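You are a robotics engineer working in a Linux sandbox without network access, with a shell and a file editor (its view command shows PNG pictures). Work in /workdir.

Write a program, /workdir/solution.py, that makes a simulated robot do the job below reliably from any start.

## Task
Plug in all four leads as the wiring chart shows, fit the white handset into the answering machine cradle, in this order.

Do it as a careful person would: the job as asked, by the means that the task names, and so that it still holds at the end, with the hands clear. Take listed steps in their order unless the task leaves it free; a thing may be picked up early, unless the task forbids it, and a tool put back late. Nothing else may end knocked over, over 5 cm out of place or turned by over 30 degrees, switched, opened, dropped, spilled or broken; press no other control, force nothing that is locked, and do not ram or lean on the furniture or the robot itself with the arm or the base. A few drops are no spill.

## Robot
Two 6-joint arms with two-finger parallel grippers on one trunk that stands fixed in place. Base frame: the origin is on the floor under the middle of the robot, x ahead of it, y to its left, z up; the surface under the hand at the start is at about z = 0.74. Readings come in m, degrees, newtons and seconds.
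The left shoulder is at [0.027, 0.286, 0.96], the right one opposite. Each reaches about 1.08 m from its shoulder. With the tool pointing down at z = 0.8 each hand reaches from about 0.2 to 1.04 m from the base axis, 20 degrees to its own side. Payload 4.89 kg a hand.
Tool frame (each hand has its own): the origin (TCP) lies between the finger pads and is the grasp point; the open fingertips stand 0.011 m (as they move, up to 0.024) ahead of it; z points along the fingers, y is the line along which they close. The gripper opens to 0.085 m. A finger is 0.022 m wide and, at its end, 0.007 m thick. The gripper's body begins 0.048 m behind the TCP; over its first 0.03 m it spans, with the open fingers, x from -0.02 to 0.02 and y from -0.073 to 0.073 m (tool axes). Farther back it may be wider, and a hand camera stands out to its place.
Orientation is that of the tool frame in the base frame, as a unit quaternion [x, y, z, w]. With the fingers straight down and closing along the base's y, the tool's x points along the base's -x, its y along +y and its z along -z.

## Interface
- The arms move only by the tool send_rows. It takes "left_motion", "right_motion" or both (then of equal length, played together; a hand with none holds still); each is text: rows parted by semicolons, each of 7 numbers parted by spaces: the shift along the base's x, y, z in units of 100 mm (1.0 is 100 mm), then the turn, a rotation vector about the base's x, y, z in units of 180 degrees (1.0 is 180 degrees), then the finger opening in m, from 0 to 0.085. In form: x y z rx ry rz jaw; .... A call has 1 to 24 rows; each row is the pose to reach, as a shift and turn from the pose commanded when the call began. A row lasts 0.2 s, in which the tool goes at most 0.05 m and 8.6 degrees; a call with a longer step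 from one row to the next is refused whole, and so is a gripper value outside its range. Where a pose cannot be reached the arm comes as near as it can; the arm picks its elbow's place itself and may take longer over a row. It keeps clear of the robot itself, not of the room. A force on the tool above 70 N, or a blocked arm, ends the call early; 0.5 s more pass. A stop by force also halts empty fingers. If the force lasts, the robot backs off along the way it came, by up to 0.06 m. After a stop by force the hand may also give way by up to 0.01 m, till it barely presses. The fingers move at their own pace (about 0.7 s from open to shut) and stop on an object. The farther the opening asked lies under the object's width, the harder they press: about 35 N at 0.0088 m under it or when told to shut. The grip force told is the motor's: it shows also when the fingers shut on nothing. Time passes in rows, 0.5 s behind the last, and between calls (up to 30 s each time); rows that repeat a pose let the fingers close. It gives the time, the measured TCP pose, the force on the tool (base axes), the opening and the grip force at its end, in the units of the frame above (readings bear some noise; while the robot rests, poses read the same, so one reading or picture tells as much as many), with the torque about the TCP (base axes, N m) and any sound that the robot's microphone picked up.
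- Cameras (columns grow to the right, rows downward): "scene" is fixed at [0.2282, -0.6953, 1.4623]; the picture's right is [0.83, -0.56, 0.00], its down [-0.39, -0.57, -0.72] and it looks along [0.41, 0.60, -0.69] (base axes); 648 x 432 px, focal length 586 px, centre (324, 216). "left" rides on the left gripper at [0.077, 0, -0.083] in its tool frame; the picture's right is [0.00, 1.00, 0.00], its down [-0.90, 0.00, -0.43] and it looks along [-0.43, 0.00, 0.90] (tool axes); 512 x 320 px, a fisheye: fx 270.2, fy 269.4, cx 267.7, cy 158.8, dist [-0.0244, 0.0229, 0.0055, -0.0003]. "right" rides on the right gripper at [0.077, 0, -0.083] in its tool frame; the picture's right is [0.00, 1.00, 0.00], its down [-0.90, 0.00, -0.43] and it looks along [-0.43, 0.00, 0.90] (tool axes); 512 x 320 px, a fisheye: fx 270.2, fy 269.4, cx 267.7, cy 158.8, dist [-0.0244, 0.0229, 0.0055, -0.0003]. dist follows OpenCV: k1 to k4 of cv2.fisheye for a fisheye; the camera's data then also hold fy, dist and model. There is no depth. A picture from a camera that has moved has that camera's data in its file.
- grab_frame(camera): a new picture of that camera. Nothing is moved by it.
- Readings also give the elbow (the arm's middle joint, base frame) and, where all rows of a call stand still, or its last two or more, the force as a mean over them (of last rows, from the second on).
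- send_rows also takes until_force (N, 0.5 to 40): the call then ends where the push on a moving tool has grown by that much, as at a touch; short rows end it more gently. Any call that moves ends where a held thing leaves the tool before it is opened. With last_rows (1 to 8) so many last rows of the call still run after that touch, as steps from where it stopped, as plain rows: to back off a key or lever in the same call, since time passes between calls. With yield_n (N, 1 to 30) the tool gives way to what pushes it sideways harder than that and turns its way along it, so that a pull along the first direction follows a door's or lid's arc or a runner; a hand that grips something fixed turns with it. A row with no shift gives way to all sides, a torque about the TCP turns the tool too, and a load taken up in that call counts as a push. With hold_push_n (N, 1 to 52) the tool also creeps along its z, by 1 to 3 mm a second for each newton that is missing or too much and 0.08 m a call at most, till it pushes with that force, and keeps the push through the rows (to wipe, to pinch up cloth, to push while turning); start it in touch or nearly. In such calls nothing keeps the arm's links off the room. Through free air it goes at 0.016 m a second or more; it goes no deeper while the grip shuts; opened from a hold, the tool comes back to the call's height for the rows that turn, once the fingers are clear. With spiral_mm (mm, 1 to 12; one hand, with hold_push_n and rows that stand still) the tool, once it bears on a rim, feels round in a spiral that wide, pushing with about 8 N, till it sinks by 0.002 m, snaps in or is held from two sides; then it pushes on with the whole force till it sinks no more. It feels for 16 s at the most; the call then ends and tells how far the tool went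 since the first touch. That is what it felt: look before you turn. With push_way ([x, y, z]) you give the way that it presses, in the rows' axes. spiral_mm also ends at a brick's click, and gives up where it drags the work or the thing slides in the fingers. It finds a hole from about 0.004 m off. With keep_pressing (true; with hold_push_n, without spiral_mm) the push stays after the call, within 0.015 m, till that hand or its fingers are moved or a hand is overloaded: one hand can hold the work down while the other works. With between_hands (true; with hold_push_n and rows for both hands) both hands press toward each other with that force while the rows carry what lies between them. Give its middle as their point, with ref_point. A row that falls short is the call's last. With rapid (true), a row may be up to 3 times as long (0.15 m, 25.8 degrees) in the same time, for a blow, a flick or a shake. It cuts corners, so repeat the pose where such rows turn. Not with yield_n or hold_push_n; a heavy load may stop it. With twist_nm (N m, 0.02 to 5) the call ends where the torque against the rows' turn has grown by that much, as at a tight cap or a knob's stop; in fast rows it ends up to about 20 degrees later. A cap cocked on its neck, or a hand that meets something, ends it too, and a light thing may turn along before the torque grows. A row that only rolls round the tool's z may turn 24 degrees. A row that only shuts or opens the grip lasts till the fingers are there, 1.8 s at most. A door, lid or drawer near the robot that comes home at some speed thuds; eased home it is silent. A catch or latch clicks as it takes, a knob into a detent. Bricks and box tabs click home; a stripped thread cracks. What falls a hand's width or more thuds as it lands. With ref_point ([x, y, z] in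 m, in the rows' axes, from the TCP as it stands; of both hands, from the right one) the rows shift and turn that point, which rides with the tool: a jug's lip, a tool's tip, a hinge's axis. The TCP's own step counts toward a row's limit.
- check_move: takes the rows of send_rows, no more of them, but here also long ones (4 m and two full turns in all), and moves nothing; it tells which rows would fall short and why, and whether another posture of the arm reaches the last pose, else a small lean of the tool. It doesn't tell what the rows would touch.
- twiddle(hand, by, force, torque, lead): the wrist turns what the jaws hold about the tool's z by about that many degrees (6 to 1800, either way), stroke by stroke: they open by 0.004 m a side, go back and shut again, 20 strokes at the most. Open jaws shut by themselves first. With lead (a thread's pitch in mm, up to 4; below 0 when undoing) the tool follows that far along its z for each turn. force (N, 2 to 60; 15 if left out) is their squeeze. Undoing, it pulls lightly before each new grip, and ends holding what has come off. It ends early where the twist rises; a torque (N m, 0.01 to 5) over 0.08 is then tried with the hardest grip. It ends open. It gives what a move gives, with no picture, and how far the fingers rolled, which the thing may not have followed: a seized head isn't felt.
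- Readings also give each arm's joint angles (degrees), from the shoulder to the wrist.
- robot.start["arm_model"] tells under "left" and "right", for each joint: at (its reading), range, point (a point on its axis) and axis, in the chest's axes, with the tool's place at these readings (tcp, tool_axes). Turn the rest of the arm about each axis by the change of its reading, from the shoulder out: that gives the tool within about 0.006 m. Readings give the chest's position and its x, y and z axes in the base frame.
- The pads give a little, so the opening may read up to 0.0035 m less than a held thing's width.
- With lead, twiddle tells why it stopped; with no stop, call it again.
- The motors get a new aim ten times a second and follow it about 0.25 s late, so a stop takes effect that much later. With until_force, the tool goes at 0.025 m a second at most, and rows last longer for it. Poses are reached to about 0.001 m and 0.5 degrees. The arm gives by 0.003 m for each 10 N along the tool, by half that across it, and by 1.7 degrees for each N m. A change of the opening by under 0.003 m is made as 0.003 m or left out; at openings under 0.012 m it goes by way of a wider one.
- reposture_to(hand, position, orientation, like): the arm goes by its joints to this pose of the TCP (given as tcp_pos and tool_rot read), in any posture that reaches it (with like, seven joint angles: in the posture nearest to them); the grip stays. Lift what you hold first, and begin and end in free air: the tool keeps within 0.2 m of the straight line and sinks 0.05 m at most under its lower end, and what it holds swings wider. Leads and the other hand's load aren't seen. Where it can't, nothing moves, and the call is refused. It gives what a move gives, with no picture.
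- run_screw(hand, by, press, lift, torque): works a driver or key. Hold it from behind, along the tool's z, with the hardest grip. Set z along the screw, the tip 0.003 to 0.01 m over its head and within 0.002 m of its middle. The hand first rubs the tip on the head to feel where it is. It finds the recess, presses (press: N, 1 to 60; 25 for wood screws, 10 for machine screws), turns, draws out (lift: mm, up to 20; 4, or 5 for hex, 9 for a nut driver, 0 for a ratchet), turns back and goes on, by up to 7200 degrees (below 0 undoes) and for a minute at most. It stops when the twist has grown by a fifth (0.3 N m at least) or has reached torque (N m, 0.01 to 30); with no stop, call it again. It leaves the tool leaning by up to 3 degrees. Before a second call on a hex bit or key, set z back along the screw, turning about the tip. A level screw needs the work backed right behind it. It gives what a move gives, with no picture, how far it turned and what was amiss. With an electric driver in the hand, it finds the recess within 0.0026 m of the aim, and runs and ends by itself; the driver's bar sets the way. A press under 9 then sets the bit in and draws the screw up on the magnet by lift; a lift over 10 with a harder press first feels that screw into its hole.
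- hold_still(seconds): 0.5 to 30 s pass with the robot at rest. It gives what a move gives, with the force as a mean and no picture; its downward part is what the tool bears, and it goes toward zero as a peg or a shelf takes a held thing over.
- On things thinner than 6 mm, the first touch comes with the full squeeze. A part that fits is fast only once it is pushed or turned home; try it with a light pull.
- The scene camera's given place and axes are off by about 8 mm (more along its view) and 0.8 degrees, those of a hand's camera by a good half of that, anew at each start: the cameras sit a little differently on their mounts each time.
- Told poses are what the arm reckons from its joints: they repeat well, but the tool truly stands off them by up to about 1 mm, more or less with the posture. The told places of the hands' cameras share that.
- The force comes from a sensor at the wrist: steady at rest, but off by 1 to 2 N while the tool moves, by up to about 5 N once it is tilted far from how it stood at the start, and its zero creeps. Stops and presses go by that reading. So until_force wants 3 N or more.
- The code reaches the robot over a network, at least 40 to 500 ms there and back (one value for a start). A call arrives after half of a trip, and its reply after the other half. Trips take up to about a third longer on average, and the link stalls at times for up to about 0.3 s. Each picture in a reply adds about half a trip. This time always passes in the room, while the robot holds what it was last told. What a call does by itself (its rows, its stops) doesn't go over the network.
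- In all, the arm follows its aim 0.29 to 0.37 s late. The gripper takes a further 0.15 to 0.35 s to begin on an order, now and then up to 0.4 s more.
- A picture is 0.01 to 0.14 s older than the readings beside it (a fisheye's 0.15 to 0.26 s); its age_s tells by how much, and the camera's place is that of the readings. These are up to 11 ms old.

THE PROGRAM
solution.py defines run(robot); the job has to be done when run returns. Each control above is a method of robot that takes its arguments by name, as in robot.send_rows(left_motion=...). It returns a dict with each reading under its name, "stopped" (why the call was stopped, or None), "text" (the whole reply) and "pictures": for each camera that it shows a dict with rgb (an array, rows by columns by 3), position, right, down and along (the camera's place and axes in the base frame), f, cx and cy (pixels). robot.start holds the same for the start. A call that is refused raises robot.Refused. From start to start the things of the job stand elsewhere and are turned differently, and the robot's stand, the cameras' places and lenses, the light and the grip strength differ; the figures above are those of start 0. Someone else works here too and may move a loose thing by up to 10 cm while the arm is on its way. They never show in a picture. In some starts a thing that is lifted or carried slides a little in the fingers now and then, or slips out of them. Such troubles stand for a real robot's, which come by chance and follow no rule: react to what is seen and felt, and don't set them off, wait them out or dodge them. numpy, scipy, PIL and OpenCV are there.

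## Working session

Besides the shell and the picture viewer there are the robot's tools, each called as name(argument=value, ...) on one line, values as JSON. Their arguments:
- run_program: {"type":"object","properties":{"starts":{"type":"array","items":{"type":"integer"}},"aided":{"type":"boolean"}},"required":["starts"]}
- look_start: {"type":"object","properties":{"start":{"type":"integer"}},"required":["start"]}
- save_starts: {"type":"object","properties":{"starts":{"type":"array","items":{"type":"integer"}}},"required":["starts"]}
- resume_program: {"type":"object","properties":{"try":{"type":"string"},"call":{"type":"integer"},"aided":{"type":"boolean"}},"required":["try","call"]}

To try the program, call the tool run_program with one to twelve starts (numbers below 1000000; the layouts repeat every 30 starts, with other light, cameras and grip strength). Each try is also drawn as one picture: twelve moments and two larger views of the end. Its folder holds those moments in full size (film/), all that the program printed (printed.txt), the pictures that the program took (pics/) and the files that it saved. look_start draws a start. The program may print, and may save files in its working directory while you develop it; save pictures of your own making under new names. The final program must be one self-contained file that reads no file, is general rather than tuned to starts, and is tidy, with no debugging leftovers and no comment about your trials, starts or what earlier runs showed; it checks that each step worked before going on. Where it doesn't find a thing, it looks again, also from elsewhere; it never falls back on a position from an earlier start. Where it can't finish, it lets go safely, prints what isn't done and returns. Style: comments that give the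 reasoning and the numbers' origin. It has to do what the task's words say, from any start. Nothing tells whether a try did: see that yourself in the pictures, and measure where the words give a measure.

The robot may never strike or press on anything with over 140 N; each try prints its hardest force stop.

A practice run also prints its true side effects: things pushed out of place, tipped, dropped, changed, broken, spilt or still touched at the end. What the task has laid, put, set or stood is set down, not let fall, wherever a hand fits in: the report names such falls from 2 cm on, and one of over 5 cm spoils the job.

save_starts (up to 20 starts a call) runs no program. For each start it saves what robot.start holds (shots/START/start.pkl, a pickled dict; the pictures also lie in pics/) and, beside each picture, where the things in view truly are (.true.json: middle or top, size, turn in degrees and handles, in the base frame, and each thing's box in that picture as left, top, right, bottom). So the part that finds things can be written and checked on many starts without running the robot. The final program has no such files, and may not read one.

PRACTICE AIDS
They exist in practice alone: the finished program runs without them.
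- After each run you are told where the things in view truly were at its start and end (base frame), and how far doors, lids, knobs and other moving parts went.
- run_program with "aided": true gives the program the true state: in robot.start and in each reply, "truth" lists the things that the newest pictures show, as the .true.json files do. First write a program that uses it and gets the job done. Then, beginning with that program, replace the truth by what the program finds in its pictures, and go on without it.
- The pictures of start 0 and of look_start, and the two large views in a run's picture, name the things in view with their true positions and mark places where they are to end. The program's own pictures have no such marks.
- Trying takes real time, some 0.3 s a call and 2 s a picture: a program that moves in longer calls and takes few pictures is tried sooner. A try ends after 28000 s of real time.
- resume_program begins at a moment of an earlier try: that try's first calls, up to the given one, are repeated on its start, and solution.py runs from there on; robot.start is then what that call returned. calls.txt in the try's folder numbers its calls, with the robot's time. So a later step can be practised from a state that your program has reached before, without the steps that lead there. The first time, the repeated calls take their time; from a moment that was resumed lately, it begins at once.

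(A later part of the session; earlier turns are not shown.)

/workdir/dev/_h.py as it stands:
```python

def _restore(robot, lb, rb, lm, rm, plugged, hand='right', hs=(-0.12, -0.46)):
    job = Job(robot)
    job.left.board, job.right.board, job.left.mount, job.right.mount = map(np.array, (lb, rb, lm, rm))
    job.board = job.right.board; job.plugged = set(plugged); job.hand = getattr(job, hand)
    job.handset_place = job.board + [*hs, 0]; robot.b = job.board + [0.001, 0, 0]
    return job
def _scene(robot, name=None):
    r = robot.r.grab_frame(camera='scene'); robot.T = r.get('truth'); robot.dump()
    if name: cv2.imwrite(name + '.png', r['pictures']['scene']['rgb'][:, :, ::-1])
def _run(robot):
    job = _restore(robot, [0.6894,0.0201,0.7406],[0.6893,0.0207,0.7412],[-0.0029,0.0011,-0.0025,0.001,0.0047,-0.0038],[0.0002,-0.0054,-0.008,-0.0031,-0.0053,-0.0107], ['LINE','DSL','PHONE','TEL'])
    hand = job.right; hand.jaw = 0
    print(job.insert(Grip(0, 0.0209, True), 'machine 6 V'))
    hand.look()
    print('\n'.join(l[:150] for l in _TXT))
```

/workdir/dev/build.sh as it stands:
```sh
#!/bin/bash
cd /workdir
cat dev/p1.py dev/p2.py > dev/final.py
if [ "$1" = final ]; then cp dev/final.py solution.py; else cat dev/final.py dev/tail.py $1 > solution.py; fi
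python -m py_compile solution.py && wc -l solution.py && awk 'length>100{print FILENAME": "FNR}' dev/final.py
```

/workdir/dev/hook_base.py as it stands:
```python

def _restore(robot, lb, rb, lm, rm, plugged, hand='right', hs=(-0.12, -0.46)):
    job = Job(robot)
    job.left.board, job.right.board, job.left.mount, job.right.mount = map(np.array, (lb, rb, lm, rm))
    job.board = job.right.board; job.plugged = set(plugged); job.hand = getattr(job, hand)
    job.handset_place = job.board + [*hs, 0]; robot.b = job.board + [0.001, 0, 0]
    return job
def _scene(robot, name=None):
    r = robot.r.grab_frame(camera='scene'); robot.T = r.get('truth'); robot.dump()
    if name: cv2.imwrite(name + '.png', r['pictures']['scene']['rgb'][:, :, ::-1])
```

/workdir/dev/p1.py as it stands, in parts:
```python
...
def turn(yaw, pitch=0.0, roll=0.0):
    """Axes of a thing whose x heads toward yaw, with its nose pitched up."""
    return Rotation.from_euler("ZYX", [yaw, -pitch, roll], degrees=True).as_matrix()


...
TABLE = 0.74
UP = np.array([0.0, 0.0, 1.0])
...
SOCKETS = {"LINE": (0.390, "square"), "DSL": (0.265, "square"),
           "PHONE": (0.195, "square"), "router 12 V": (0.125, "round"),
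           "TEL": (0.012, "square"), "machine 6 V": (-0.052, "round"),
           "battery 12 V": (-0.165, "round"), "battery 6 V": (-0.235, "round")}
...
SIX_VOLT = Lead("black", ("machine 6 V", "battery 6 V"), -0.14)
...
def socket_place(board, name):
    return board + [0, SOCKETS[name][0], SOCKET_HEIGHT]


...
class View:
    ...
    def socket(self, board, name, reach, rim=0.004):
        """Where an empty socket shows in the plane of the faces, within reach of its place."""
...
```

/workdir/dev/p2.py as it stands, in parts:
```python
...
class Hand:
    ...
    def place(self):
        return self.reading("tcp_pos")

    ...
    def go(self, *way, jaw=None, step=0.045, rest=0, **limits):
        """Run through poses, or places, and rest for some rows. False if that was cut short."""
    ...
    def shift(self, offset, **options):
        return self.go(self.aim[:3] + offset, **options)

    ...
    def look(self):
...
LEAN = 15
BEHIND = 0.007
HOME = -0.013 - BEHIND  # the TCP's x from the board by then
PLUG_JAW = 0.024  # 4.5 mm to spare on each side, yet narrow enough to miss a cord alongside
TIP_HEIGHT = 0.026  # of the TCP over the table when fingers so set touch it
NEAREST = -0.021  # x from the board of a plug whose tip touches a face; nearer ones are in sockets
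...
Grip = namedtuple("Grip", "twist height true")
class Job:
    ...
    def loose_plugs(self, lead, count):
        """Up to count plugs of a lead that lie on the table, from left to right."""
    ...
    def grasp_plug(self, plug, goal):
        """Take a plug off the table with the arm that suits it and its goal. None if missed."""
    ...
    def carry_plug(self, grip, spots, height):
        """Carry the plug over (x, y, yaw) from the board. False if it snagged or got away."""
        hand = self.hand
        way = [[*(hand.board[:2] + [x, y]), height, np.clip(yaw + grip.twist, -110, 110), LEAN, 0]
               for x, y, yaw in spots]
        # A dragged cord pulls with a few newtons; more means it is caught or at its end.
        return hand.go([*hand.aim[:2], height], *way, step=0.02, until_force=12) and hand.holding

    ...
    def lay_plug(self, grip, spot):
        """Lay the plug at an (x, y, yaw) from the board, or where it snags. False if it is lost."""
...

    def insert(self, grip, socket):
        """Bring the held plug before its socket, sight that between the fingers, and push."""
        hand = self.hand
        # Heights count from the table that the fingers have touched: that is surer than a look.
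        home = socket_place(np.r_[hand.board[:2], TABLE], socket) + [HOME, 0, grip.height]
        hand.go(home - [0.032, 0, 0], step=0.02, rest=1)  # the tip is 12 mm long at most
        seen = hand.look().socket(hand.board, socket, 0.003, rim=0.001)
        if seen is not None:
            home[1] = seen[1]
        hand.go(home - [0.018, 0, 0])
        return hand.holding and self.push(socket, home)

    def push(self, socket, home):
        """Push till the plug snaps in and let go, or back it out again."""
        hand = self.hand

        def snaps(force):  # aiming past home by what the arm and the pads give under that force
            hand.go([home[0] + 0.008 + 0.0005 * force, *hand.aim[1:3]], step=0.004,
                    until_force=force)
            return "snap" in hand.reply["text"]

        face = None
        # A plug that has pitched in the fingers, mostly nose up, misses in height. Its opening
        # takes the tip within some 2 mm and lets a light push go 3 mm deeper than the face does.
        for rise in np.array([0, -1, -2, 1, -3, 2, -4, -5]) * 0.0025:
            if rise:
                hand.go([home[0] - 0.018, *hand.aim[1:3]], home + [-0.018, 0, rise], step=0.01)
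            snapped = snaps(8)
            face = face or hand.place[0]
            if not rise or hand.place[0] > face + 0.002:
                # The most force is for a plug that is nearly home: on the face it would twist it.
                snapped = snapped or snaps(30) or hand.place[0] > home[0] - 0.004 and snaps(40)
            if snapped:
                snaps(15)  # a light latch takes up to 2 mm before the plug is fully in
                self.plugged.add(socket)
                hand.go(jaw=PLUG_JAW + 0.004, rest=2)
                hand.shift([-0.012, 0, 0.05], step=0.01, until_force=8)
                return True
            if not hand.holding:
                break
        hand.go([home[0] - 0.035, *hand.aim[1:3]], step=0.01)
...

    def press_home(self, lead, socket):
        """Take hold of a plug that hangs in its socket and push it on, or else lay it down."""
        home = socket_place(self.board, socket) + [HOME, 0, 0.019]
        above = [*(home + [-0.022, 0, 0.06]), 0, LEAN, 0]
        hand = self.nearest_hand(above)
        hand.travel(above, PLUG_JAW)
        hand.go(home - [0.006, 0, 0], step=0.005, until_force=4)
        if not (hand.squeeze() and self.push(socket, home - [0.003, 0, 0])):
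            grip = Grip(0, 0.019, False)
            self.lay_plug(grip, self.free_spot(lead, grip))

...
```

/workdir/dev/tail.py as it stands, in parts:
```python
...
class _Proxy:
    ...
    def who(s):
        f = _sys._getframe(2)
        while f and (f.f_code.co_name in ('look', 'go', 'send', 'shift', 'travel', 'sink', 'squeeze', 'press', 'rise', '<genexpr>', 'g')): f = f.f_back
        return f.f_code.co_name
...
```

resume_program(try="018_start202", call=302, aided=true)

```text
start 202: the program ran to its end; ended at 603 s after 22 calls; force stops 0; side effects: ph power2 lead a is still touched; picture: runs/020_start202/film.png
truly, at the start (base frame, m): grey lead middle [0.46, 0.323, 0.743]; grey plug middle [0.532, 0.406, 0.746], turned -60.0 degrees; grey plug middle [0.568, 0.344, 0.746], turned -60.0 degrees; green lead middle [0.464, 0.144, 0.743]; green plug middle [0.574, 0.143, 0.746], turned -110.0 degrees; green plug middle [0.55, 0.075, 0.746], turned -110.0 degrees; black lead middle [0.508, 0.23, 0.743]; black plug middle [0.608, 0.271, 0.746], turned -87.0 degrees; black plug middle [0.612, 0.199, 0.746], turned -87.0 degrees; black lead middle [0.484, -0.193, 0.743]; black plug middle [0.581, -0.143, 0.746], turned -82.0 degrees; black plug middle [0.59, -0.214, 0.746], turned -82.0 degrees; white handset middle [0.719, -0.388, 0.814], turned 32.0 degrees; answering machine cradle top [0.73, 0.02, 0.824], turned -90.0 degrees
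truly, at the end (base frame, m): grey lead middle [0.579, 0.348, 0.766]; grey plug middle [0.678, 0.285, 0.788], turned -90.0 degrees; green lead middle [0.585, 0.123, 0.768]; green plug middle [0.678, 0.215, 0.788], turned -90.0 degrees; green plug middle [0.678, 0.032, 0.788], turned -90.0 degrees; black lead middle [0.486, 0.314, 0.743]; black plug middle [0.604, 0.271, 0.746], turned -119.0 degrees; black plug middle [0.489, 0.201, 0.746], turned -157.0 degrees; black lead middle [0.563, -0.132, 0.765]; black plug middle [0.63, -0.031, 0.776], turned -90.0 degrees; black plug middle [0.676, -0.215, 0.788], turned -91.0 degrees; white handset middle [0.569, -0.44, 0.814], turned -90.0 degrees; answering machine cradle top [0.73, 0.02, 0.824], turned -90.0 degrees; wiring chart middle [0.963, 0.113, 0.873], turned -89.0 degrees
0.013,0.195,0.788,0,90) grn(-0.013,0.012,0.788,0,90) bla(-0.087,0.251,0.746,-29,90) bla(-0.202,0.181,0.746
>> insert [Grip(tw0,h0.0209,True),machine 6 V]
    c1 t569.0 r insert [-0.0515 -0.0527  0.8089] -0 10 F [0.4, -0.4, 1.2] gap 0.0128 
    c2 pic0 insert
      T bla(-0.057,-0.052,0.788,0,90)
    c3 t570.1 r insert [-0.0378 -0.052   0.8088] -0 10 F [0.0, -0.1, -0.2] gap 0.0128 
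    c4 t572.4 r snaps [-0.0141 -0.0522  0.8085] 0 10 F [1.5, 0.2, -0.1] gap 0.0128 ['stopped in row 8 (right hand): FORCE']
    c5 t574.0 r snaps [-0.0138 -0.0522  0.8087] 0 9 F [-3.4, 0.8, 1.6] gap 0.0128 ['stopped in row 5 (right hand): FORCE']
    c6 t575.8 r snaps [-0.0133 -0.0523  0.8092] 0 7 F [-3.5, -0.3, 2.5] gap 0.0128 ['stopped in row 6 (right hand): FORCE']
    c7 t577.3 r push [-0.0372 -0.0518  0.806 ] 0 7 F [0.2, -0.4, 0.1] gap 0.0128 
    c8 t579.5 r snaps [-0.0184 -0.0524  0.8051] 0 7 F [-1.0, 0.0, -0.3] gap 0.0128 ['stopped in row 8 (right hand): FORCE']
    c9 t580.8 r push [-0.0376 -0.052   0.8038] 0 7 F [0.3, -0.4, 0.1] gap 0.0128 
    c10 t583.0 r snaps [-0.0183 -0.0526  0.8028] 0 7 F [-1.5, -0.2, -0.4] gap 0.0128 ['stopped in row 8 (right hand): FORCE']
    c11 t584.3 r push [-0.0376 -0.0524  0.8109] 0 7 F [0.1, -0.1, -0.5] gap 0.0128 
    c12 t586.7 r snaps [-0.014  -0.0524  0.8099] 0 7 F [-0.6, -0.1, -0.8] gap 0.0128 ['stopped in row 8 (right hand): FORCE']
    c13 t588.2 r push [-0.0386 -0.0522  0.8013] 0 7 F [0.2, -0.4, 0.9] gap 0.0128 
    c14 t590.4 r snaps [-0.0183 -0.0524  0.8003] 0 7 F [-1.4, -0.1, -0.2] gap 0.0128 ['stopped in row 8 (right hand): FORCE']
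    c15 t592.0 r push [-0.0376 -0.0522  0.8131] 0 7 F [0.7, -0.4, 0.0] gap 0.0128 
    c16 t594.1 r snaps [-0.0179 -0.0522  0.8131] 0 7 F [-1.2, -0.2, -0.3] gap 0.0128 ['stopped in row 8 (right hand): FORCE']
    c17 t595.8 r push [-0.0385 -0.0519  0.7986] 0 7 F [0.7, 0.1, 0.3] gap 0.0128 
    c18 t598.0 r snaps [-0.0181 -0.0521  0.7986] 0 7 F [-1.3, -0.1, 0.1] gap 0.0128 ['stopped in row 8 (right hand): FORCE']
    c19 t599.4 r push [-0.0379 -0.0521  0.7961] 0 7 F [0.8, -0.4, 0.6] gap 0.0128 
    c20 t601.5 r snaps [-0.018  -0.0522  0.7963] 0 7 F [-1.2, 0.0, 0.0] gap 0.0128 ['stopped in row 8 (right hand): FORCE']
    c21 t603.1 r push [-0.0545 -0.0517  0.7962] 0 7 F [0.9, 0.2, 0.3] gap 0.0128 
<< insert False
    c22 pic1 _run
      T bla(-0.061,-0.051,0.776,0,85) bla(-0.015,-0.235,0.788,-1,91)
real 55 cpu 1 sim 603.1 pics 2 {'grasp_plug': 0, 'insert': 1, 'lay_plug': 0, 'park': 0, 'cradle': 0} []
```

```bash
cd /workdir; cat > dev/hook_b.py <<'E'
def _run(robot):
    job = _restore(robot, [0.6894,0.0201,0.7406],[0.6893,0.0207,0.7412],[-0.0029,0.0011,-0.0025,0.001,0.0047,-0.0038],[0.0002,-0.0054,-0.008,-0.0031,-0.0053,-0.0107], ['LINE','DSL','PHONE','TEL'])
    hand = job.right; hand.jaw = 0; sock = 'machine 6 V'; grip = Grip(0, 0.0207, True)
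    for k in range(4):
        home = socket_place(hand.board, sock) + [HOME, 0, grip.height + 0.001]
        hand.go(home - [0.032, 0, 0], step=0.02)
        for f in 8, 30, 40: hand.go(home + [0.008 + 0.0005 * f, 0, 0], step=0.004, until_force=f)
        hand.go(home - [0.035, 0, 0], step=0.01)
        job.lay_plug(grip, (-0.06, -0.058 - 0.04 * (k % 2), 0))
        plug = job.loose_plugs(SIX_VOLT, 2)[0]
        grip = job.grasp_plug(plug, socket_place(job.board, sock))
        job.carry_plug(grip, [(-0.058, SOCKETS[sock][0], 0)], 0.83)
    n = len(_TXT)
    print(job.insert(grip, sock))
    hand.look()
    print('\n'.join(l[:110] for l in _TXT[n:]))
E
cat dev/hook_base.py dev/hook_b.py > dev/_h.py; dev/build.sh dev/_h.py
```

```text
1222 solution.py
```

resume_program(try="018_start202", call=176, aided=true)

```text
start 202: the program ran to its end; ended at 578 s after 127 calls; force stops 0; side effects: ph power2 lead a is still touched; picture: runs/021_start202/film.png
truly, at the start (base frame, m): grey lead middle [0.46, 0.323, 0.743]; grey plug middle [0.532, 0.406, 0.746], turned -60.0 degrees; grey plug middle [0.568, 0.344, 0.746], turned -60.0 degrees; green lead middle [0.464, 0.144, 0.743]; green plug middle [0.574, 0.143, 0.746], turned -110.0 degrees; green plug middle [0.55, 0.075, 0.746], turned -110.0 degrees; black lead middle [0.508, 0.23, 0.743]; black plug middle [0.608, 0.271, 0.746], turned -87.0 degrees; black plug middle [0.612, 0.199, 0.746], turned -87.0 degrees; black lead middle [0.484, -0.193, 0.743]; black plug middle [0.581, -0.143, 0.746], turned -82.0 degrees; black plug middle [0.59, -0.214, 0.746], turned -82.0 degrees; white handset middle [0.719, -0.388, 0.814], turned 32.0 degrees; answering machine cradle top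 [0.73, 0.02, 0.824], turned -90.0 degrees
truly, at the end (base frame, m): grey lead middle [0.579, 0.348, 0.766]; grey plug middle [0.678, 0.285, 0.788], turned -90.0 degrees; green lead middle [0.585, 0.123, 0.768]; green plug middle [0.678, 0.215, 0.788], turned -90.0 degrees; green plug middle [0.678, 0.032, 0.788], turned -90.0 degrees; black lead middle [0.486, 0.314, 0.743]; black plug middle [0.604, 0.271, 0.746], turned -119.0 degrees; black plug middle [0.489, 0.201, 0.746], turned -157.0 degrees; black lead middle [0.531, -0.086, 0.744]; black plug middle [0.631, -0.031, 0.779], turned -90.0 degrees; black plug middle [0.598, -0.204, 0.746], turned -140.0 degrees; white handset middle [0.569, -0.44, 0.814], turned -90.0 degrees; answering machine cradle top [0.73, 0.02, 0.824], turned -90.0 degrees; wiring chart middle [0.963, 0.113, 0.873], turned -89.0 degrees
naps [-0.0152 -0.0518  0.8041] 0 12 F [-4.3, 0.1, 0.8] gap 0.0124 ['stopped in row 6 (right
    c106 t541.6 r push [-0.0371 -0.0518  0.8118] -0 13 F [0.2, -0.4, 0.4] gap 0.0124 
    c107 t543.9 r snaps [-0.0156 -0.0519  0.8117] -0 13 F [-0.8, -0.8, 0.5] gap 0.0124 ['stopped in row 8 (rig
    c108 t545.4 r snaps [-0.0155 -0.0519  0.8119] 0 13 F [-4.1, -0.1, 0.6] gap 0.0124 ['stopped in row 5 (righ
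    c109 t547.1 r snaps [-0.0152 -0.0519  0.8121] 0 11 F [-3.2, 0.4, 2.0] gap 0.0124 ['stopped in row 6 (right
    c110 t548.6 r push [-0.0365 -0.0521  0.8019] 0 11 F [0.1, 0.1, 0.2] gap 0.0124 
    c111 t550.9 r snaps [-0.0149 -0.052   0.8011] 0 11 F [-2.0, -1.2, 0.7] gap 0.0124 ['stopped in row 8 (righ
    c112 t552.5 r snaps [-0.0146 -0.0521  0.801 ] 0 11 F [-3.8, 0.4, 0.8] gap 0.0124 ['stopped in row 5 (right
    c113 t554.1 r snaps [-0.0145 -0.052   0.801 ] 0 10 F [-4.0, 0.3, 0.3] gap 0.0124 ['stopped in row 6 (right
    c114 t555.9 r push [-0.0373 -0.052   0.8139] 0 11 F [0.5, -0.8, -0.1] gap 0.0124 
    c115 t558.2 r snaps [-0.015  -0.0517  0.814 ] 0 11 F [-0.8, -0.2, -0.1] gap 0.0124 ['stopped in row 8 (rig
    c116 t559.7 r snaps [-0.0147 -0.0516  0.8142] -0 11 F [-5.0, 0.3, 0.2] gap 0.0124 ['stopped in row 5 (righ
    c117 t561.4 r snaps [-0.0144 -0.0515  0.8143] -0 9 F [-3.5, 0.7, 2.4] gap 0.0124 ['stopped in row 6 (right
    c118 t563.1 r push [-0.0365 -0.0514  0.7988] 0 10 F [0.3, -0.4, 0.3] gap 0.0124 
    c119 t565.5 r snaps [-0.0141 -0.0519  0.7986] -0 9 F [-1.2, 0.3, 0.5] gap 0.0124 ['stopped in row 8 (right
    c120 t567.0 r snaps [-0.0139 -0.0518  0.7983] -0 9 F [-4.1, 0.5, 1.0] gap 0.0124 ['stopped in row 5 (right
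    c121 t568.7 r snaps [-0.0137 -0.0518  0.7982] -0 8 F [-4.1, 0.4, 1.4] gap 0.0124 ['stopped in row 6 (right
    c122 t570.3 r push [-0.0368 -0.0515  0.7969] -0 9 F [0.3, -0.2, 0.2] gap 0.0124 
    c123 t572.6 r snaps [-0.0141 -0.0517  0.7966] -0 9 F [-1.8, 0.1, 0.3] gap 0.0124 ['stopped in row 8 (right
    c124 t574.2 r snaps [-0.0137 -0.0517  0.7968] 0 8 F [-3.6, 0.9, -0.8] gap 0.0124 ['stopped in row 5 (right
    c125 t575.9 r snaps [-0.0134 -0.0518  0.797 ] -0 7 F [-4.1, 0.1, 1.7] gap 0.0124 ['stopped in row 6 (right
    c126 t577.6 r push [-0.054  -0.0518  0.7962] -0 7 F [0.7, 0.0, 0.1] gap 0.0124 
<< insert False
    c127 pic13 _run
      T bla(-0.060,-0.051,0.779,0,134) bla(-0.093,-0.224,0.746,-50,90)
real 313 cpu 4 sim 577.6 pics 14 {'grasp_plug': 4, 'insert': 1, 'lay_plug': 4, 'park': 0, 'cradle': 0} ['28:_run:heard: pop']
```

```bash
cd /workdir; grep -n 'T .*bla' runs/021_start202/trace.txt | cut -c1-90 | tail -14; grep -A14 '>> insert' runs/021_start202/trace.txt | cut -c1-120; sed -n 2,8p runs/021_start202/trace.txt | cut -c1-130; grep -B4 -A2 'pop' runs/021_start202/trace.txt | cut -c1-150
```

```text
1:      T T gre(-0.013,0.265,0.788,0,90) grn(-0.013,0.195,0.788,0,90) grn(-0.013,0.012,0.7
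18:      T gre(-0.013,0.390,0.788,0,90) bla(-0.061,-0.057,0.747,6,93) bla(-0.096,-0.232,0.
55:      T bla(-0.058,-0.098,0.747,-2,93) bla(-0.096,-0.231,0.746,-40,90)
92:      T gre(-0.013,0.390,0.788,0,90) bla(-0.059,-0.056,0.748,5,99) bla(-0.094,-0.228,0.
129:      T bla(-0.055,-0.102,0.749,-9,103) bla(-0.095,-0.227,0.746,-36,90)
153:      T bla(-0.047,-0.052,0.791,0,103) bla(-0.095,-0.227,0.746,-39,90)
188:      T bla(-0.060,-0.051,0.779,0,134) bla(-0.093,-0.224,0.746,-50,90)
>> insert [Grip(tw0,h0.0217,True),machine 6 V]
    c93 t521.9 r insert [-0.0519 -0.0522  0.8096] -0 15 F [0.3, -0.4, 0.6] gap 0.0124 
    c94 pic12 insert
      T bla(-0.047,-0.052,0.791,0,103) bla(-0.095,-0.227,0.746,-39,90)
    c95 t522.9 r insert [-0.0376 -0.0524  0.8098] -0 15 F [-0.2, -0.7, 0.9] gap 0.0124 
    c96 t524.5 r snaps [-0.0287 -0.0521  0.809 ] -0 15 F [-1.4, -0.2, 0.5] gap 0.0124 ['stopped in row 5 (right hand): F
    c97 t526.1 r snaps [-0.0261 -0.0519  0.8085] -0 14 F [-0.4, -0.3, 0.2] gap 0.0124 ['stopped in row 5 (right hand): F
    c98 t527.5 r push [-0.0383 -0.0521  0.8077] -0 15 F [0.5, -0.7, 0.6] gap 0.0124 
    c99 t529.3 r snaps [-0.0251 -0.052   0.8065] -0 15 F [-1.5, -0.5, 0.3] gap 0.0124 ['stopped in row 6 (right hand): F
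    c100 t530.9 r snaps [-0.0235 -0.0518  0.8069] -0 14 F [0.0, -0.2, 0.2] gap 0.0124 ['stopped in row 5 (right hand): F
    c101 t533.1 r snaps [-0.0157 -0.052   0.8004] -0 13 F [-1.5, -0.9, 0.6] gap 0.0124 ['stopped in row 8 (right hand): 
    c102 t534.6 r push [-0.0373 -0.0516  0.8045] -0 13 F [0.4, -0.8, 0.2] gap 0.0124 
    c103 t536.9 r snaps [-0.0154 -0.0518  0.8043] -0 13 F [-1.0, -0.4, 0.0] gap 0.0124 ['stopped in row 8 (right hand): 
    c104 t538.4 r snaps [-0.0153 -0.0519  0.8043] -0 13 F [-3.3, 0.0, -0.4] gap 0.0124 ['stopped in row 5 (right hand): 
    c105 t540.1 r snaps [-0.0152 -0.0518  0.8041] 0 12 F [-4.3, 0.1, 0.8] gap 0.0124 ['stopped in row 6 (right hand): FO
    c1 t327.3 r _run [-0.0518 -0.0526  0.8111] 0 15 F [0.2, -0.2, 0.4] gap 0.0124 
    c2 t329.6 r _run [-0.0291 -0.0522  0.8104] 0 15 F [-1.3, 0.1, 0.2] gap 0.0124 ['stopped in row 8 (right hand): FORCE']
    c3 t331.1 r _run [-0.0279 -0.052   0.8102] 0 14 F [-2.2, -0.4, -0.3] gap 0.0124 ['stopped in row 5 (right hand): FORCE']
    c4 t333.5 r _run [-0.0152 -0.0519  0.8049] 0 12 F [-4.7, -1.2, 3.2] gap 0.0124 ['stopped in row 9 (right hand): FORCE']
    c5 t335.2 r _run [-0.0542 -0.052   0.8107] 0 12 F [0.6, -0.1, 0.1] gap 0.0124 
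>> lay_plug [Grip(tw0,h0.0207,True),[-0.06,-0.058,0]]
    c6 t336.5 r carry_plug [-0.0597 -0.0579  0.8103] 0 15 F [1.0, 0.1, 0.8] gap 0.0124 
    c24 t374.7 r _run [-0.052  -0.0528  0.8112] 0 15 F [0.2, -1.1, 0.6] gap 0.0124 
    c25 t377.1 r _run [-0.0274 -0.0521  0.8086] 0 15 F [0.9, -0.3, -3.5] gap 0.0124 ['stopped in row 9 (right hand): FORCE']
    c26 t379.1 r _run [-0.0172 -0.0522  0.8088] 0 13 F [0.7, -1.5, -1.5] gap 0.0124 ['heard: snap', 'stopped in row 7 (right hand): FORCE']
    c27 t381.0 r _run [-0.0146 -0.052   0.8088] 0 11 F [-4.7, -1.2, 3.6] gap 0.0124 ['stopped in row 7 (right hand): FORCE']
    c28 t382.8 r _run [-0.055  -0.0519  0.8107] 0 11 F [0.6, -0.3, 0.6] gap 0.0124 ['heard: pop']
>> lay_plug [Grip(tw0,h0.0209,True),[-0.06,-0.098,0]]
    c29 t385.6 r carry_plug [-0.0596 -0.0983  0.8101] 0 15 F [0.3, -0.5, 0.3] gap 0.0124 
```

```bash
cd /workdir; python - <<'E'
p='dev/p2.py'; s=open(p).read()
old=s[s.index('    def insert(self'):s.index('    def press_home')]
new='''    def insert(self, grip, socket):
        """Bring the held plug before its socket, sight that between the fingers, and push."""
        hand = self.hand
        # Heights count from the table that the fingers have touched: that is surer than a look.
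        home = socket_place(np.r_[hand.board[:2], TABLE], socket) + [HOME, 0, grip.height]
        hand.go(home - [0.032, 0, 0], step=0.02, rest=1)
        seen = hand.look().socket(hand.board, socket, 0.003, rim=0.001)
        if seen is not None:
            home[1] = seen[1]
        # A plug that has pitched in the fingers, mostly nose up, misses in height, and force on
        # the face would twist it further. So light pushes first feel where its tip goes in, which
        # it does within 2 mm of the middle. If none tells, the first height is the likeliest.
        face = home[0] - TIP_LENGTH[SOCKETS[socket][1]]
        for rise in np.array([0, -1, -2, 1, -3, 2, -4, -5, 0]) * 0.0025:
            before = home + [-0.018, 0, rise]
            hand.go([before[0], *hand.aim[1:3]], [*before, 0, LEAN, 0], step=0.01)
            if not hand.holding:
                return False
            if self.press(home + rise * UP, 8):
                return self.leave_plugged(socket)
            if hand.place[0] > face + 0.002:
                break
            face = min(face, hand.place[0])
        return self.push(socket, home + rise * UP)

    def press(self, home, force):
        """Aim past home by what the arm and the pads give under a force. True at a snap."""
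        self.hand.go(home + [0.008 + 0.0005 * force, 0, 0], step=0.004, until_force=force)
        return "snap" in self.hand.reply["text"]

    def push(self, socket, home):
        """Push the plug in, hardest only if it is nearly there, or else back it out again."""
        hand = self.hand
        if self.press(home, 30) or (hand.place[0] > home[0] - 0.005 and self.press(home, 40)):
            return self.leave_plugged(socket)
        hand.go(home - [0.035, 0, 0], step=0.01)
        return False

    def leave_plugged(self, socket):
        hand = self.hand
        self.press(hand.aim[:3], 15)  # a light latch takes up to 2 mm before the plug is fully in
        hand.go(jaw=PLUG_JAW + 0.004, rest=2)
        hand.shift([-0.012, 0, 0.05], step=0.01, until_force=8)
        self.plugged.add(socket)
        return True

'''
s=s.replace(old,new)
s=s.replace('''HOME = -0.013 - BEHIND  # the TCP's x from the board by then
''','''HOME = -0.013 - BEHIND  # the TCP's x from the board by then
TIP_LENGTH = {"square": 0.012, "round": 0.0085}
''')
open(p,'w').write(s)
E
sed -i 's/grip.height + 0.001\]/grip.height + 0.0025]/' dev/hook_b.py; sed -i "s/'press', 'rise'/'press', '_drop_go', 'rise'/" dev/tail.py
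cat dev/hook_base.py dev/hook_b.py > dev/_h.py; dev/build.sh dev/_h.py
```

```text
1226 solution.py
```

resume_program(try="018_start202", call=176, aided=true)

```text
start 202: the program ran to its end; ended at 539 s after 108 calls; force stops 0; side effects: ph power2 lead a is still touched; picture: runs/022_start202/film.png
truly, at the start (base frame, m): grey lead middle [0.46, 0.323, 0.743]; grey plug middle [0.532, 0.406, 0.746], turned -60.0 degrees; grey plug middle [0.568, 0.344, 0.746], turned -60.0 degrees; green lead middle [0.464, 0.144, 0.743]; green plug middle [0.574, 0.143, 0.746], turned -110.0 degrees; green plug middle [0.55, 0.075, 0.746], turned -110.0 degrees; black lead middle [0.508, 0.23, 0.743]; black plug middle [0.608, 0.271, 0.746], turned -87.0 degrees; black plug middle [0.612, 0.199, 0.746], turned -87.0 degrees; black lead middle [0.484, -0.193, 0.743]; black plug middle [0.581, -0.143, 0.746], turned -82.0 degrees; black plug middle [0.59, -0.214, 0.746], turned -82.0 degrees; white handset middle [0.719, -0.388, 0.814], turned 32.0 degrees; answering machine cradle top [0.73, 0.02, 0.824], turned -90.0 degrees
truly, at the end (base frame, m): grey lead middle [0.579, 0.348, 0.766]; grey plug middle [0.678, 0.285, 0.788], turned -90.0 degrees; green lead middle [0.585, 0.123, 0.768]; green plug middle [0.678, 0.215, 0.788], turned -90.0 degrees; green plug middle [0.678, 0.032, 0.788], turned -90.0 degrees; black lead middle [0.486, 0.314, 0.743]; black plug middle [0.604, 0.271, 0.746], turned -119.0 degrees; black plug middle [0.489, 0.201, 0.746], turned -157.0 degrees; black lead middle [0.526, -0.09, 0.754]; black plug middle [0.631, -0.032, 0.783], turned -90.0 degrees; black plug middle [0.598, -0.206, 0.746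], turned -137.0 degrees; white handset middle [0.569, -0.44, 0.814], turned -90.0 degrees; answering machine cradle top [0.73, 0.02, 0.824], turned -90.0 degrees; wiring chart middle [0.963, 0.113, 0.873], turned -89.0 degrees
False
>> insert [Grip(tw0,h0.0209,True),machine 6 V]
    c93 t519.6 r insert [-0.052  -0.0523  0.809 ] -0 15 F [0.0, 0.0, 0.7] gap 0.0124 
    c94 pic12 insert
      T bla(-0.047,-0.052,0.791,1,105) bla(-0.094,-0.227,0.746,-41,90)
    c95 t521.0 r insert [-0.0381 -0.0521  0.8092] -0 15 F [-0.5, -0.5, 0.7] gap 0.0124 
    c96 t522.7 r insert [-0.0287 -0.0522  0.8084] 0 15 F [-0.8, -0.8, 0.7] gap 0.0124 ['stopped in row 5 (righ
    c97 t523.8 r insert [-0.0374 -0.0522  0.8072] 0 15 F [0.5, -0.5, 0.8] gap 0.0124 
    c98 t525.4 r insert [-0.0286 -0.0522  0.8063] 0 15 F [-1.1, -0.1, 0.4] gap 0.0124 ['stopped in row 5 (righ
    c99 t526.6 r insert [-0.0376 -0.0522  0.8049] 0 15 F [0.6, -0.8, 0.8] gap 0.0124 
    c100 t528.2 r insert [-0.0284 -0.0527  0.8037] 0 15 F [-0.7, -0.6, 0.4] gap 0.0124 ['stopped in row 5 (rig
    c101 t529.3 r insert [-0.0374 -0.0518  0.8117] 0 15 F [0.3, -0.2, 0.2] gap 0.0124 
    c102 t530.9 r insert [-0.0285 -0.052   0.8117] 0 15 F [-1.5, -0.8, 0.4] gap 0.0124 ['stopped in row 5 (rig
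    c103 t532.2 r insert [-0.0379 -0.0519  0.802 ] 0 15 F [0.2, -0.6, 0.8] gap 0.0124 
    c104 t533.9 r insert [-0.0264 -0.0523  0.8007] 0 15 F [0.9, -0.4, -2.7] gap 0.0124 ['stopped in row 5 (rig
    c105 t535.4 r push [-0.0248 -0.0523  0.8009] 0 14 F [-1.2, -0.7, -2.6] gap 0.0124 ['stopped in row 5 (righ
    c106 t537.7 r push [-0.0154 -0.0524  0.7996] 0 13 F [-4.6, -0.5, 2.9] gap 0.0124 ['stopped in row 9 (right
    c107 t539.3 r push [-0.0547 -0.0523  0.8005] 0 13 F [0.3, -0.2, 0.5] gap 0.0124 
<< insert False
    c108 pic13 _run
      T bla(-0.060,-0.052,0.783,0,107) bla(-0.093,-0.226,0.746,-47,90)
real 246 cpu 4 sim 539.3 pics 14 {'grasp_plug': 4, 'insert': 1, 'lay_plug': 4, 'park': 0, 'cradle': 0} []
```

```bash
cd /workdir; python - <<'E'
p='dev/p2.py'; s=open(p).read()
old=s[s.index('    def insert(self'):s.index('    def press(self')]
new='''    def insert(self, grip, socket):
        """Bring the held plug before its socket, sight that between the fingers, and push."""
        hand = self.hand
        # Heights count from the table that the fingers have touched: that is surer than a look.
        pivot = socket_place(np.r_[hand.board[:2], TABLE], socket) + [HOME, 0, 0]
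        hand.go(pivot + [-0.032, 0, grip.height], step=0.02, rest=1)
        seen = hand.look().socket(hand.board, socket, 0.003, rim=0.001)
        if seen is not None:
            pivot[1] = seen[1]
        # The plug may have pitched between the pads, mostly nose up, and force on the face would
        # twist it further. So light pushes first feel for the pitch at which its tip goes in:
        # 5 degrees move it by 2.5 mm, half of what the opening catches. Failing all, it is level.
        short = TIP_LENGTH[SOCKETS[socket][1]]  # of home, when the tip bears on the face
        for pitch in 0, 5, 10, -5, 15, -10, 0:
            home = pivot + grip.height * turn(0, -pitch)[:, 2]
            hand.go([home[0] - 0.018, *hand.aim[1:3]],
                    [*(home - [0.018, 0, 0]), 0, LEAN - pitch, 0], step=0.01)
            if not hand.holding:
                return False
            if self.press(home, 8):
                return self.leave_plugged(socket)
            if home[0] - hand.place[0] < short - 0.002:
                break
            short = max(short, home[0] - hand.place[0])
        return self.push(socket, home)

'''
s=s.replace(old,new)
open(p,'w').write(s)
E
dev/build.sh dev/_h.py
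```

```text
1227 solution.py
```

resume_program(try="018_start202", call=176, aided=true)

```text
start 202: the program ran to its end; ended at 544 s after 110 calls; force stops 0; side effects: ph power2 lead a is still touched; picture: runs/023_start202/film.png
truly, at the start (base frame, m): grey lead middle [0.46, 0.323, 0.743]; grey plug middle [0.532, 0.406, 0.746], turned -60.0 degrees; grey plug middle [0.568, 0.344, 0.746], turned -60.0 degrees; green lead middle [0.464, 0.144, 0.743]; green plug middle [0.574, 0.143, 0.746], turned -110.0 degrees; green plug middle [0.55, 0.075, 0.746], turned -110.0 degrees; black lead middle [0.508, 0.23, 0.743]; black plug middle [0.608, 0.271, 0.746], turned -87.0 degrees; black plug middle [0.612, 0.199, 0.746], turned -87.0 degrees; black lead middle [0.484, -0.193, 0.743]; black plug middle [0.581, -0.143, 0.746], turned -82.0 degrees; black plug middle [0.59, -0.214, 0.746], turned -82.0 degrees; white handset middle [0.719, -0.388, 0.814], turned 32.0 degrees; answering machine cradle top [0.73, 0.02, 0.824], turned -90.0 degrees
truly, at the end (base frame, m): grey lead middle [0.579, 0.348, 0.766]; grey plug middle [0.678, 0.285, 0.788], turned -90.0 degrees; green lead middle [0.585, 0.123, 0.768]; green plug middle [0.678, 0.215, 0.788], turned -90.0 degrees; green plug middle [0.678, 0.032, 0.788], turned -90.0 degrees; black lead middle [0.486, 0.314, 0.743]; black plug middle [0.604, 0.271, 0.746], turned -119.0 degrees; black plug middle [0.489, 0.201, 0.746], turned -157.0 degrees; black lead middle [0.534, -0.086, 0.747]; black plug middle [0.634, -0.031, 0.792], turned -89.0 degrees; black plug middle [0.598, -0.206, 0.746], turned -139.0 degrees; white handset middle [0.569, -0.44, 0.814], turned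 -90.0 degrees; answering machine cradle top [0.73, 0.02, 0.824], turned -90.0 degrees; wiring chart middle [0.963, 0.113, 0.873], turned -89.0 degrees
False
>> insert [Grip(tw0,h0.0208,True),machine 6 V]
    c93 t520.1 r insert [-0.0522 -0.0524  0.8086] 0 15 F [0.0, -0.1, 1.1] gap 0.0124 
    c94 pic12 insert
      T bla(-0.048,-0.052,0.791,1,105) bla(-0.095,-0.228,0.746,-40,90)
    c95 t521.6 r insert [-0.0379 -0.0523  0.8089] 0 15 F [-0.1, -0.3, 0.6] gap 0.0124 
    c96 t523.2 r insert [-0.0281 -0.0517  0.8079] 0 15 F [-1.3, -0.7, 0.8] gap 0.0124 ['stopped in row 5 (righ
    c97 t524.4 r insert [-0.0365 -0.0525  0.8103] 0 10 F [0.4, -0.2, -0.1] gap 0.0124 
    c98 t525.9 r insert [-0.027  -0.0524  0.8094] 0 10 F [-1.4, -0.1, 0.1] gap 0.0124 ['stopped in row 5 (righ
    c99 t527.2 r insert [-0.0349 -0.0522  0.8088] 0 5 F [0.3, -0.3, -0.4] gap 0.0124 
    c100 t528.7 r insert [-0.0255 -0.0518  0.8085] 0 5 F [-1.7, -0.4, -0.8] gap 0.0124 ['stopped in row 5 (rig
    c101 t530.2 r insert [-0.04   -0.0521  0.8087] -0 20 F [0.1, -0.3, 0.7] gap 0.0124 
    c102 t531.9 r insert [-0.0293 -0.0523  0.8082] -0 20 F [-1.8, -0.7, 1.1] gap 0.0124 ['stopped in row 6 (ri
    c103 t533.5 r insert [-0.0328 -0.0517  0.8088] -0 -0 F [0.0, 0.2, -0.6] gap 0.0124 
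    c104 t535.0 r insert [-0.0228 -0.0523  0.8078] -0 -0 F [0.6, -0.9, -2.7] gap 0.0124 ['stopped in row 5 (ri
    c105 t536.9 r insert [-0.042  -0.0512  0.8096] 0 25 F [-0.1, -0.8, 0.9] gap 0.0124 
    c106 t538.7 r insert [-0.03   -0.051   0.8085] 0 25 F [-0.8, -0.8, 1.3] gap 0.0124 ['stopped in row 6 (rig
    c107 t540.5 r push [-0.0257 -0.051   0.8057] 0 24 F [-0.1, -0.3, 1.2] gap 0.0124 ['stopped in row 6 (right
    c108 t542.6 r push [-0.0188 -0.0511  0.8013] 1 22 F [-1.2, -0.9, 0.3] gap 0.0124 ['stopped in row 8 (right
    c109 t544.3 r push [-0.0577 -0.052   0.8082] 1 22 F [0.8, -0.3, 0.5] gap 0.0124 
<< insert False
    c110 pic13 _run
      T bla(-0.057,-0.051,0.792,1,138) bla(-0.093,-0.226,0.746,-49,90)
real 265 cpu 4 sim 544.3 pics 14 {'grasp_plug': 4, 'insert': 1, 'lay_plug': 4, 'park': 0, 'cradle': 0} []
```

```bash
cd /workdir; ls; ls dev; wc -l dev/p1.py dev/p2.py; cat dev/build.sh
```

```text
__pycache__
dev
pics
runs
shots
solution.py
start0
view
_h.py
ba0.py
base.py
build.sh
cal2.py
cal3.py
cam.py
chk.py
cover.py
crop.py
data.py
final.py
hook_a.py
hook_b.py
hook_base.py
hook_drop.py
hook_hs.py
ins.py
insstat.py
insstat2.py
insz.py
kin.py
lg.py
lg2.py
mont.py
montage.py
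mounts.pkl
p1.py
p1_v1.py
p1_v2.py
p2.py
p2_v1.py
p2_v2.py
proto.py
see.py
t1.py
tail.py
tdir.py
tdir2.py
tdir3.py
tfp.py
ths.py
ths2.py
tplug.py
truths.py
  426 dev/p1.py
  698 dev/p2.py
 1124 total
#!/bin/bash
cd /workdir
cat dev/p1.py dev/p2.py > dev/final.py
if [ "$1" = final ]; then cp dev/final.py solution.py; else cat dev/final.py dev/tail.py $1 > solution.py; fi
python -m py_compile solution.py && wc -l solution.py && awk 'length>100{print FILENAME": "FNR}' dev/final.py
```

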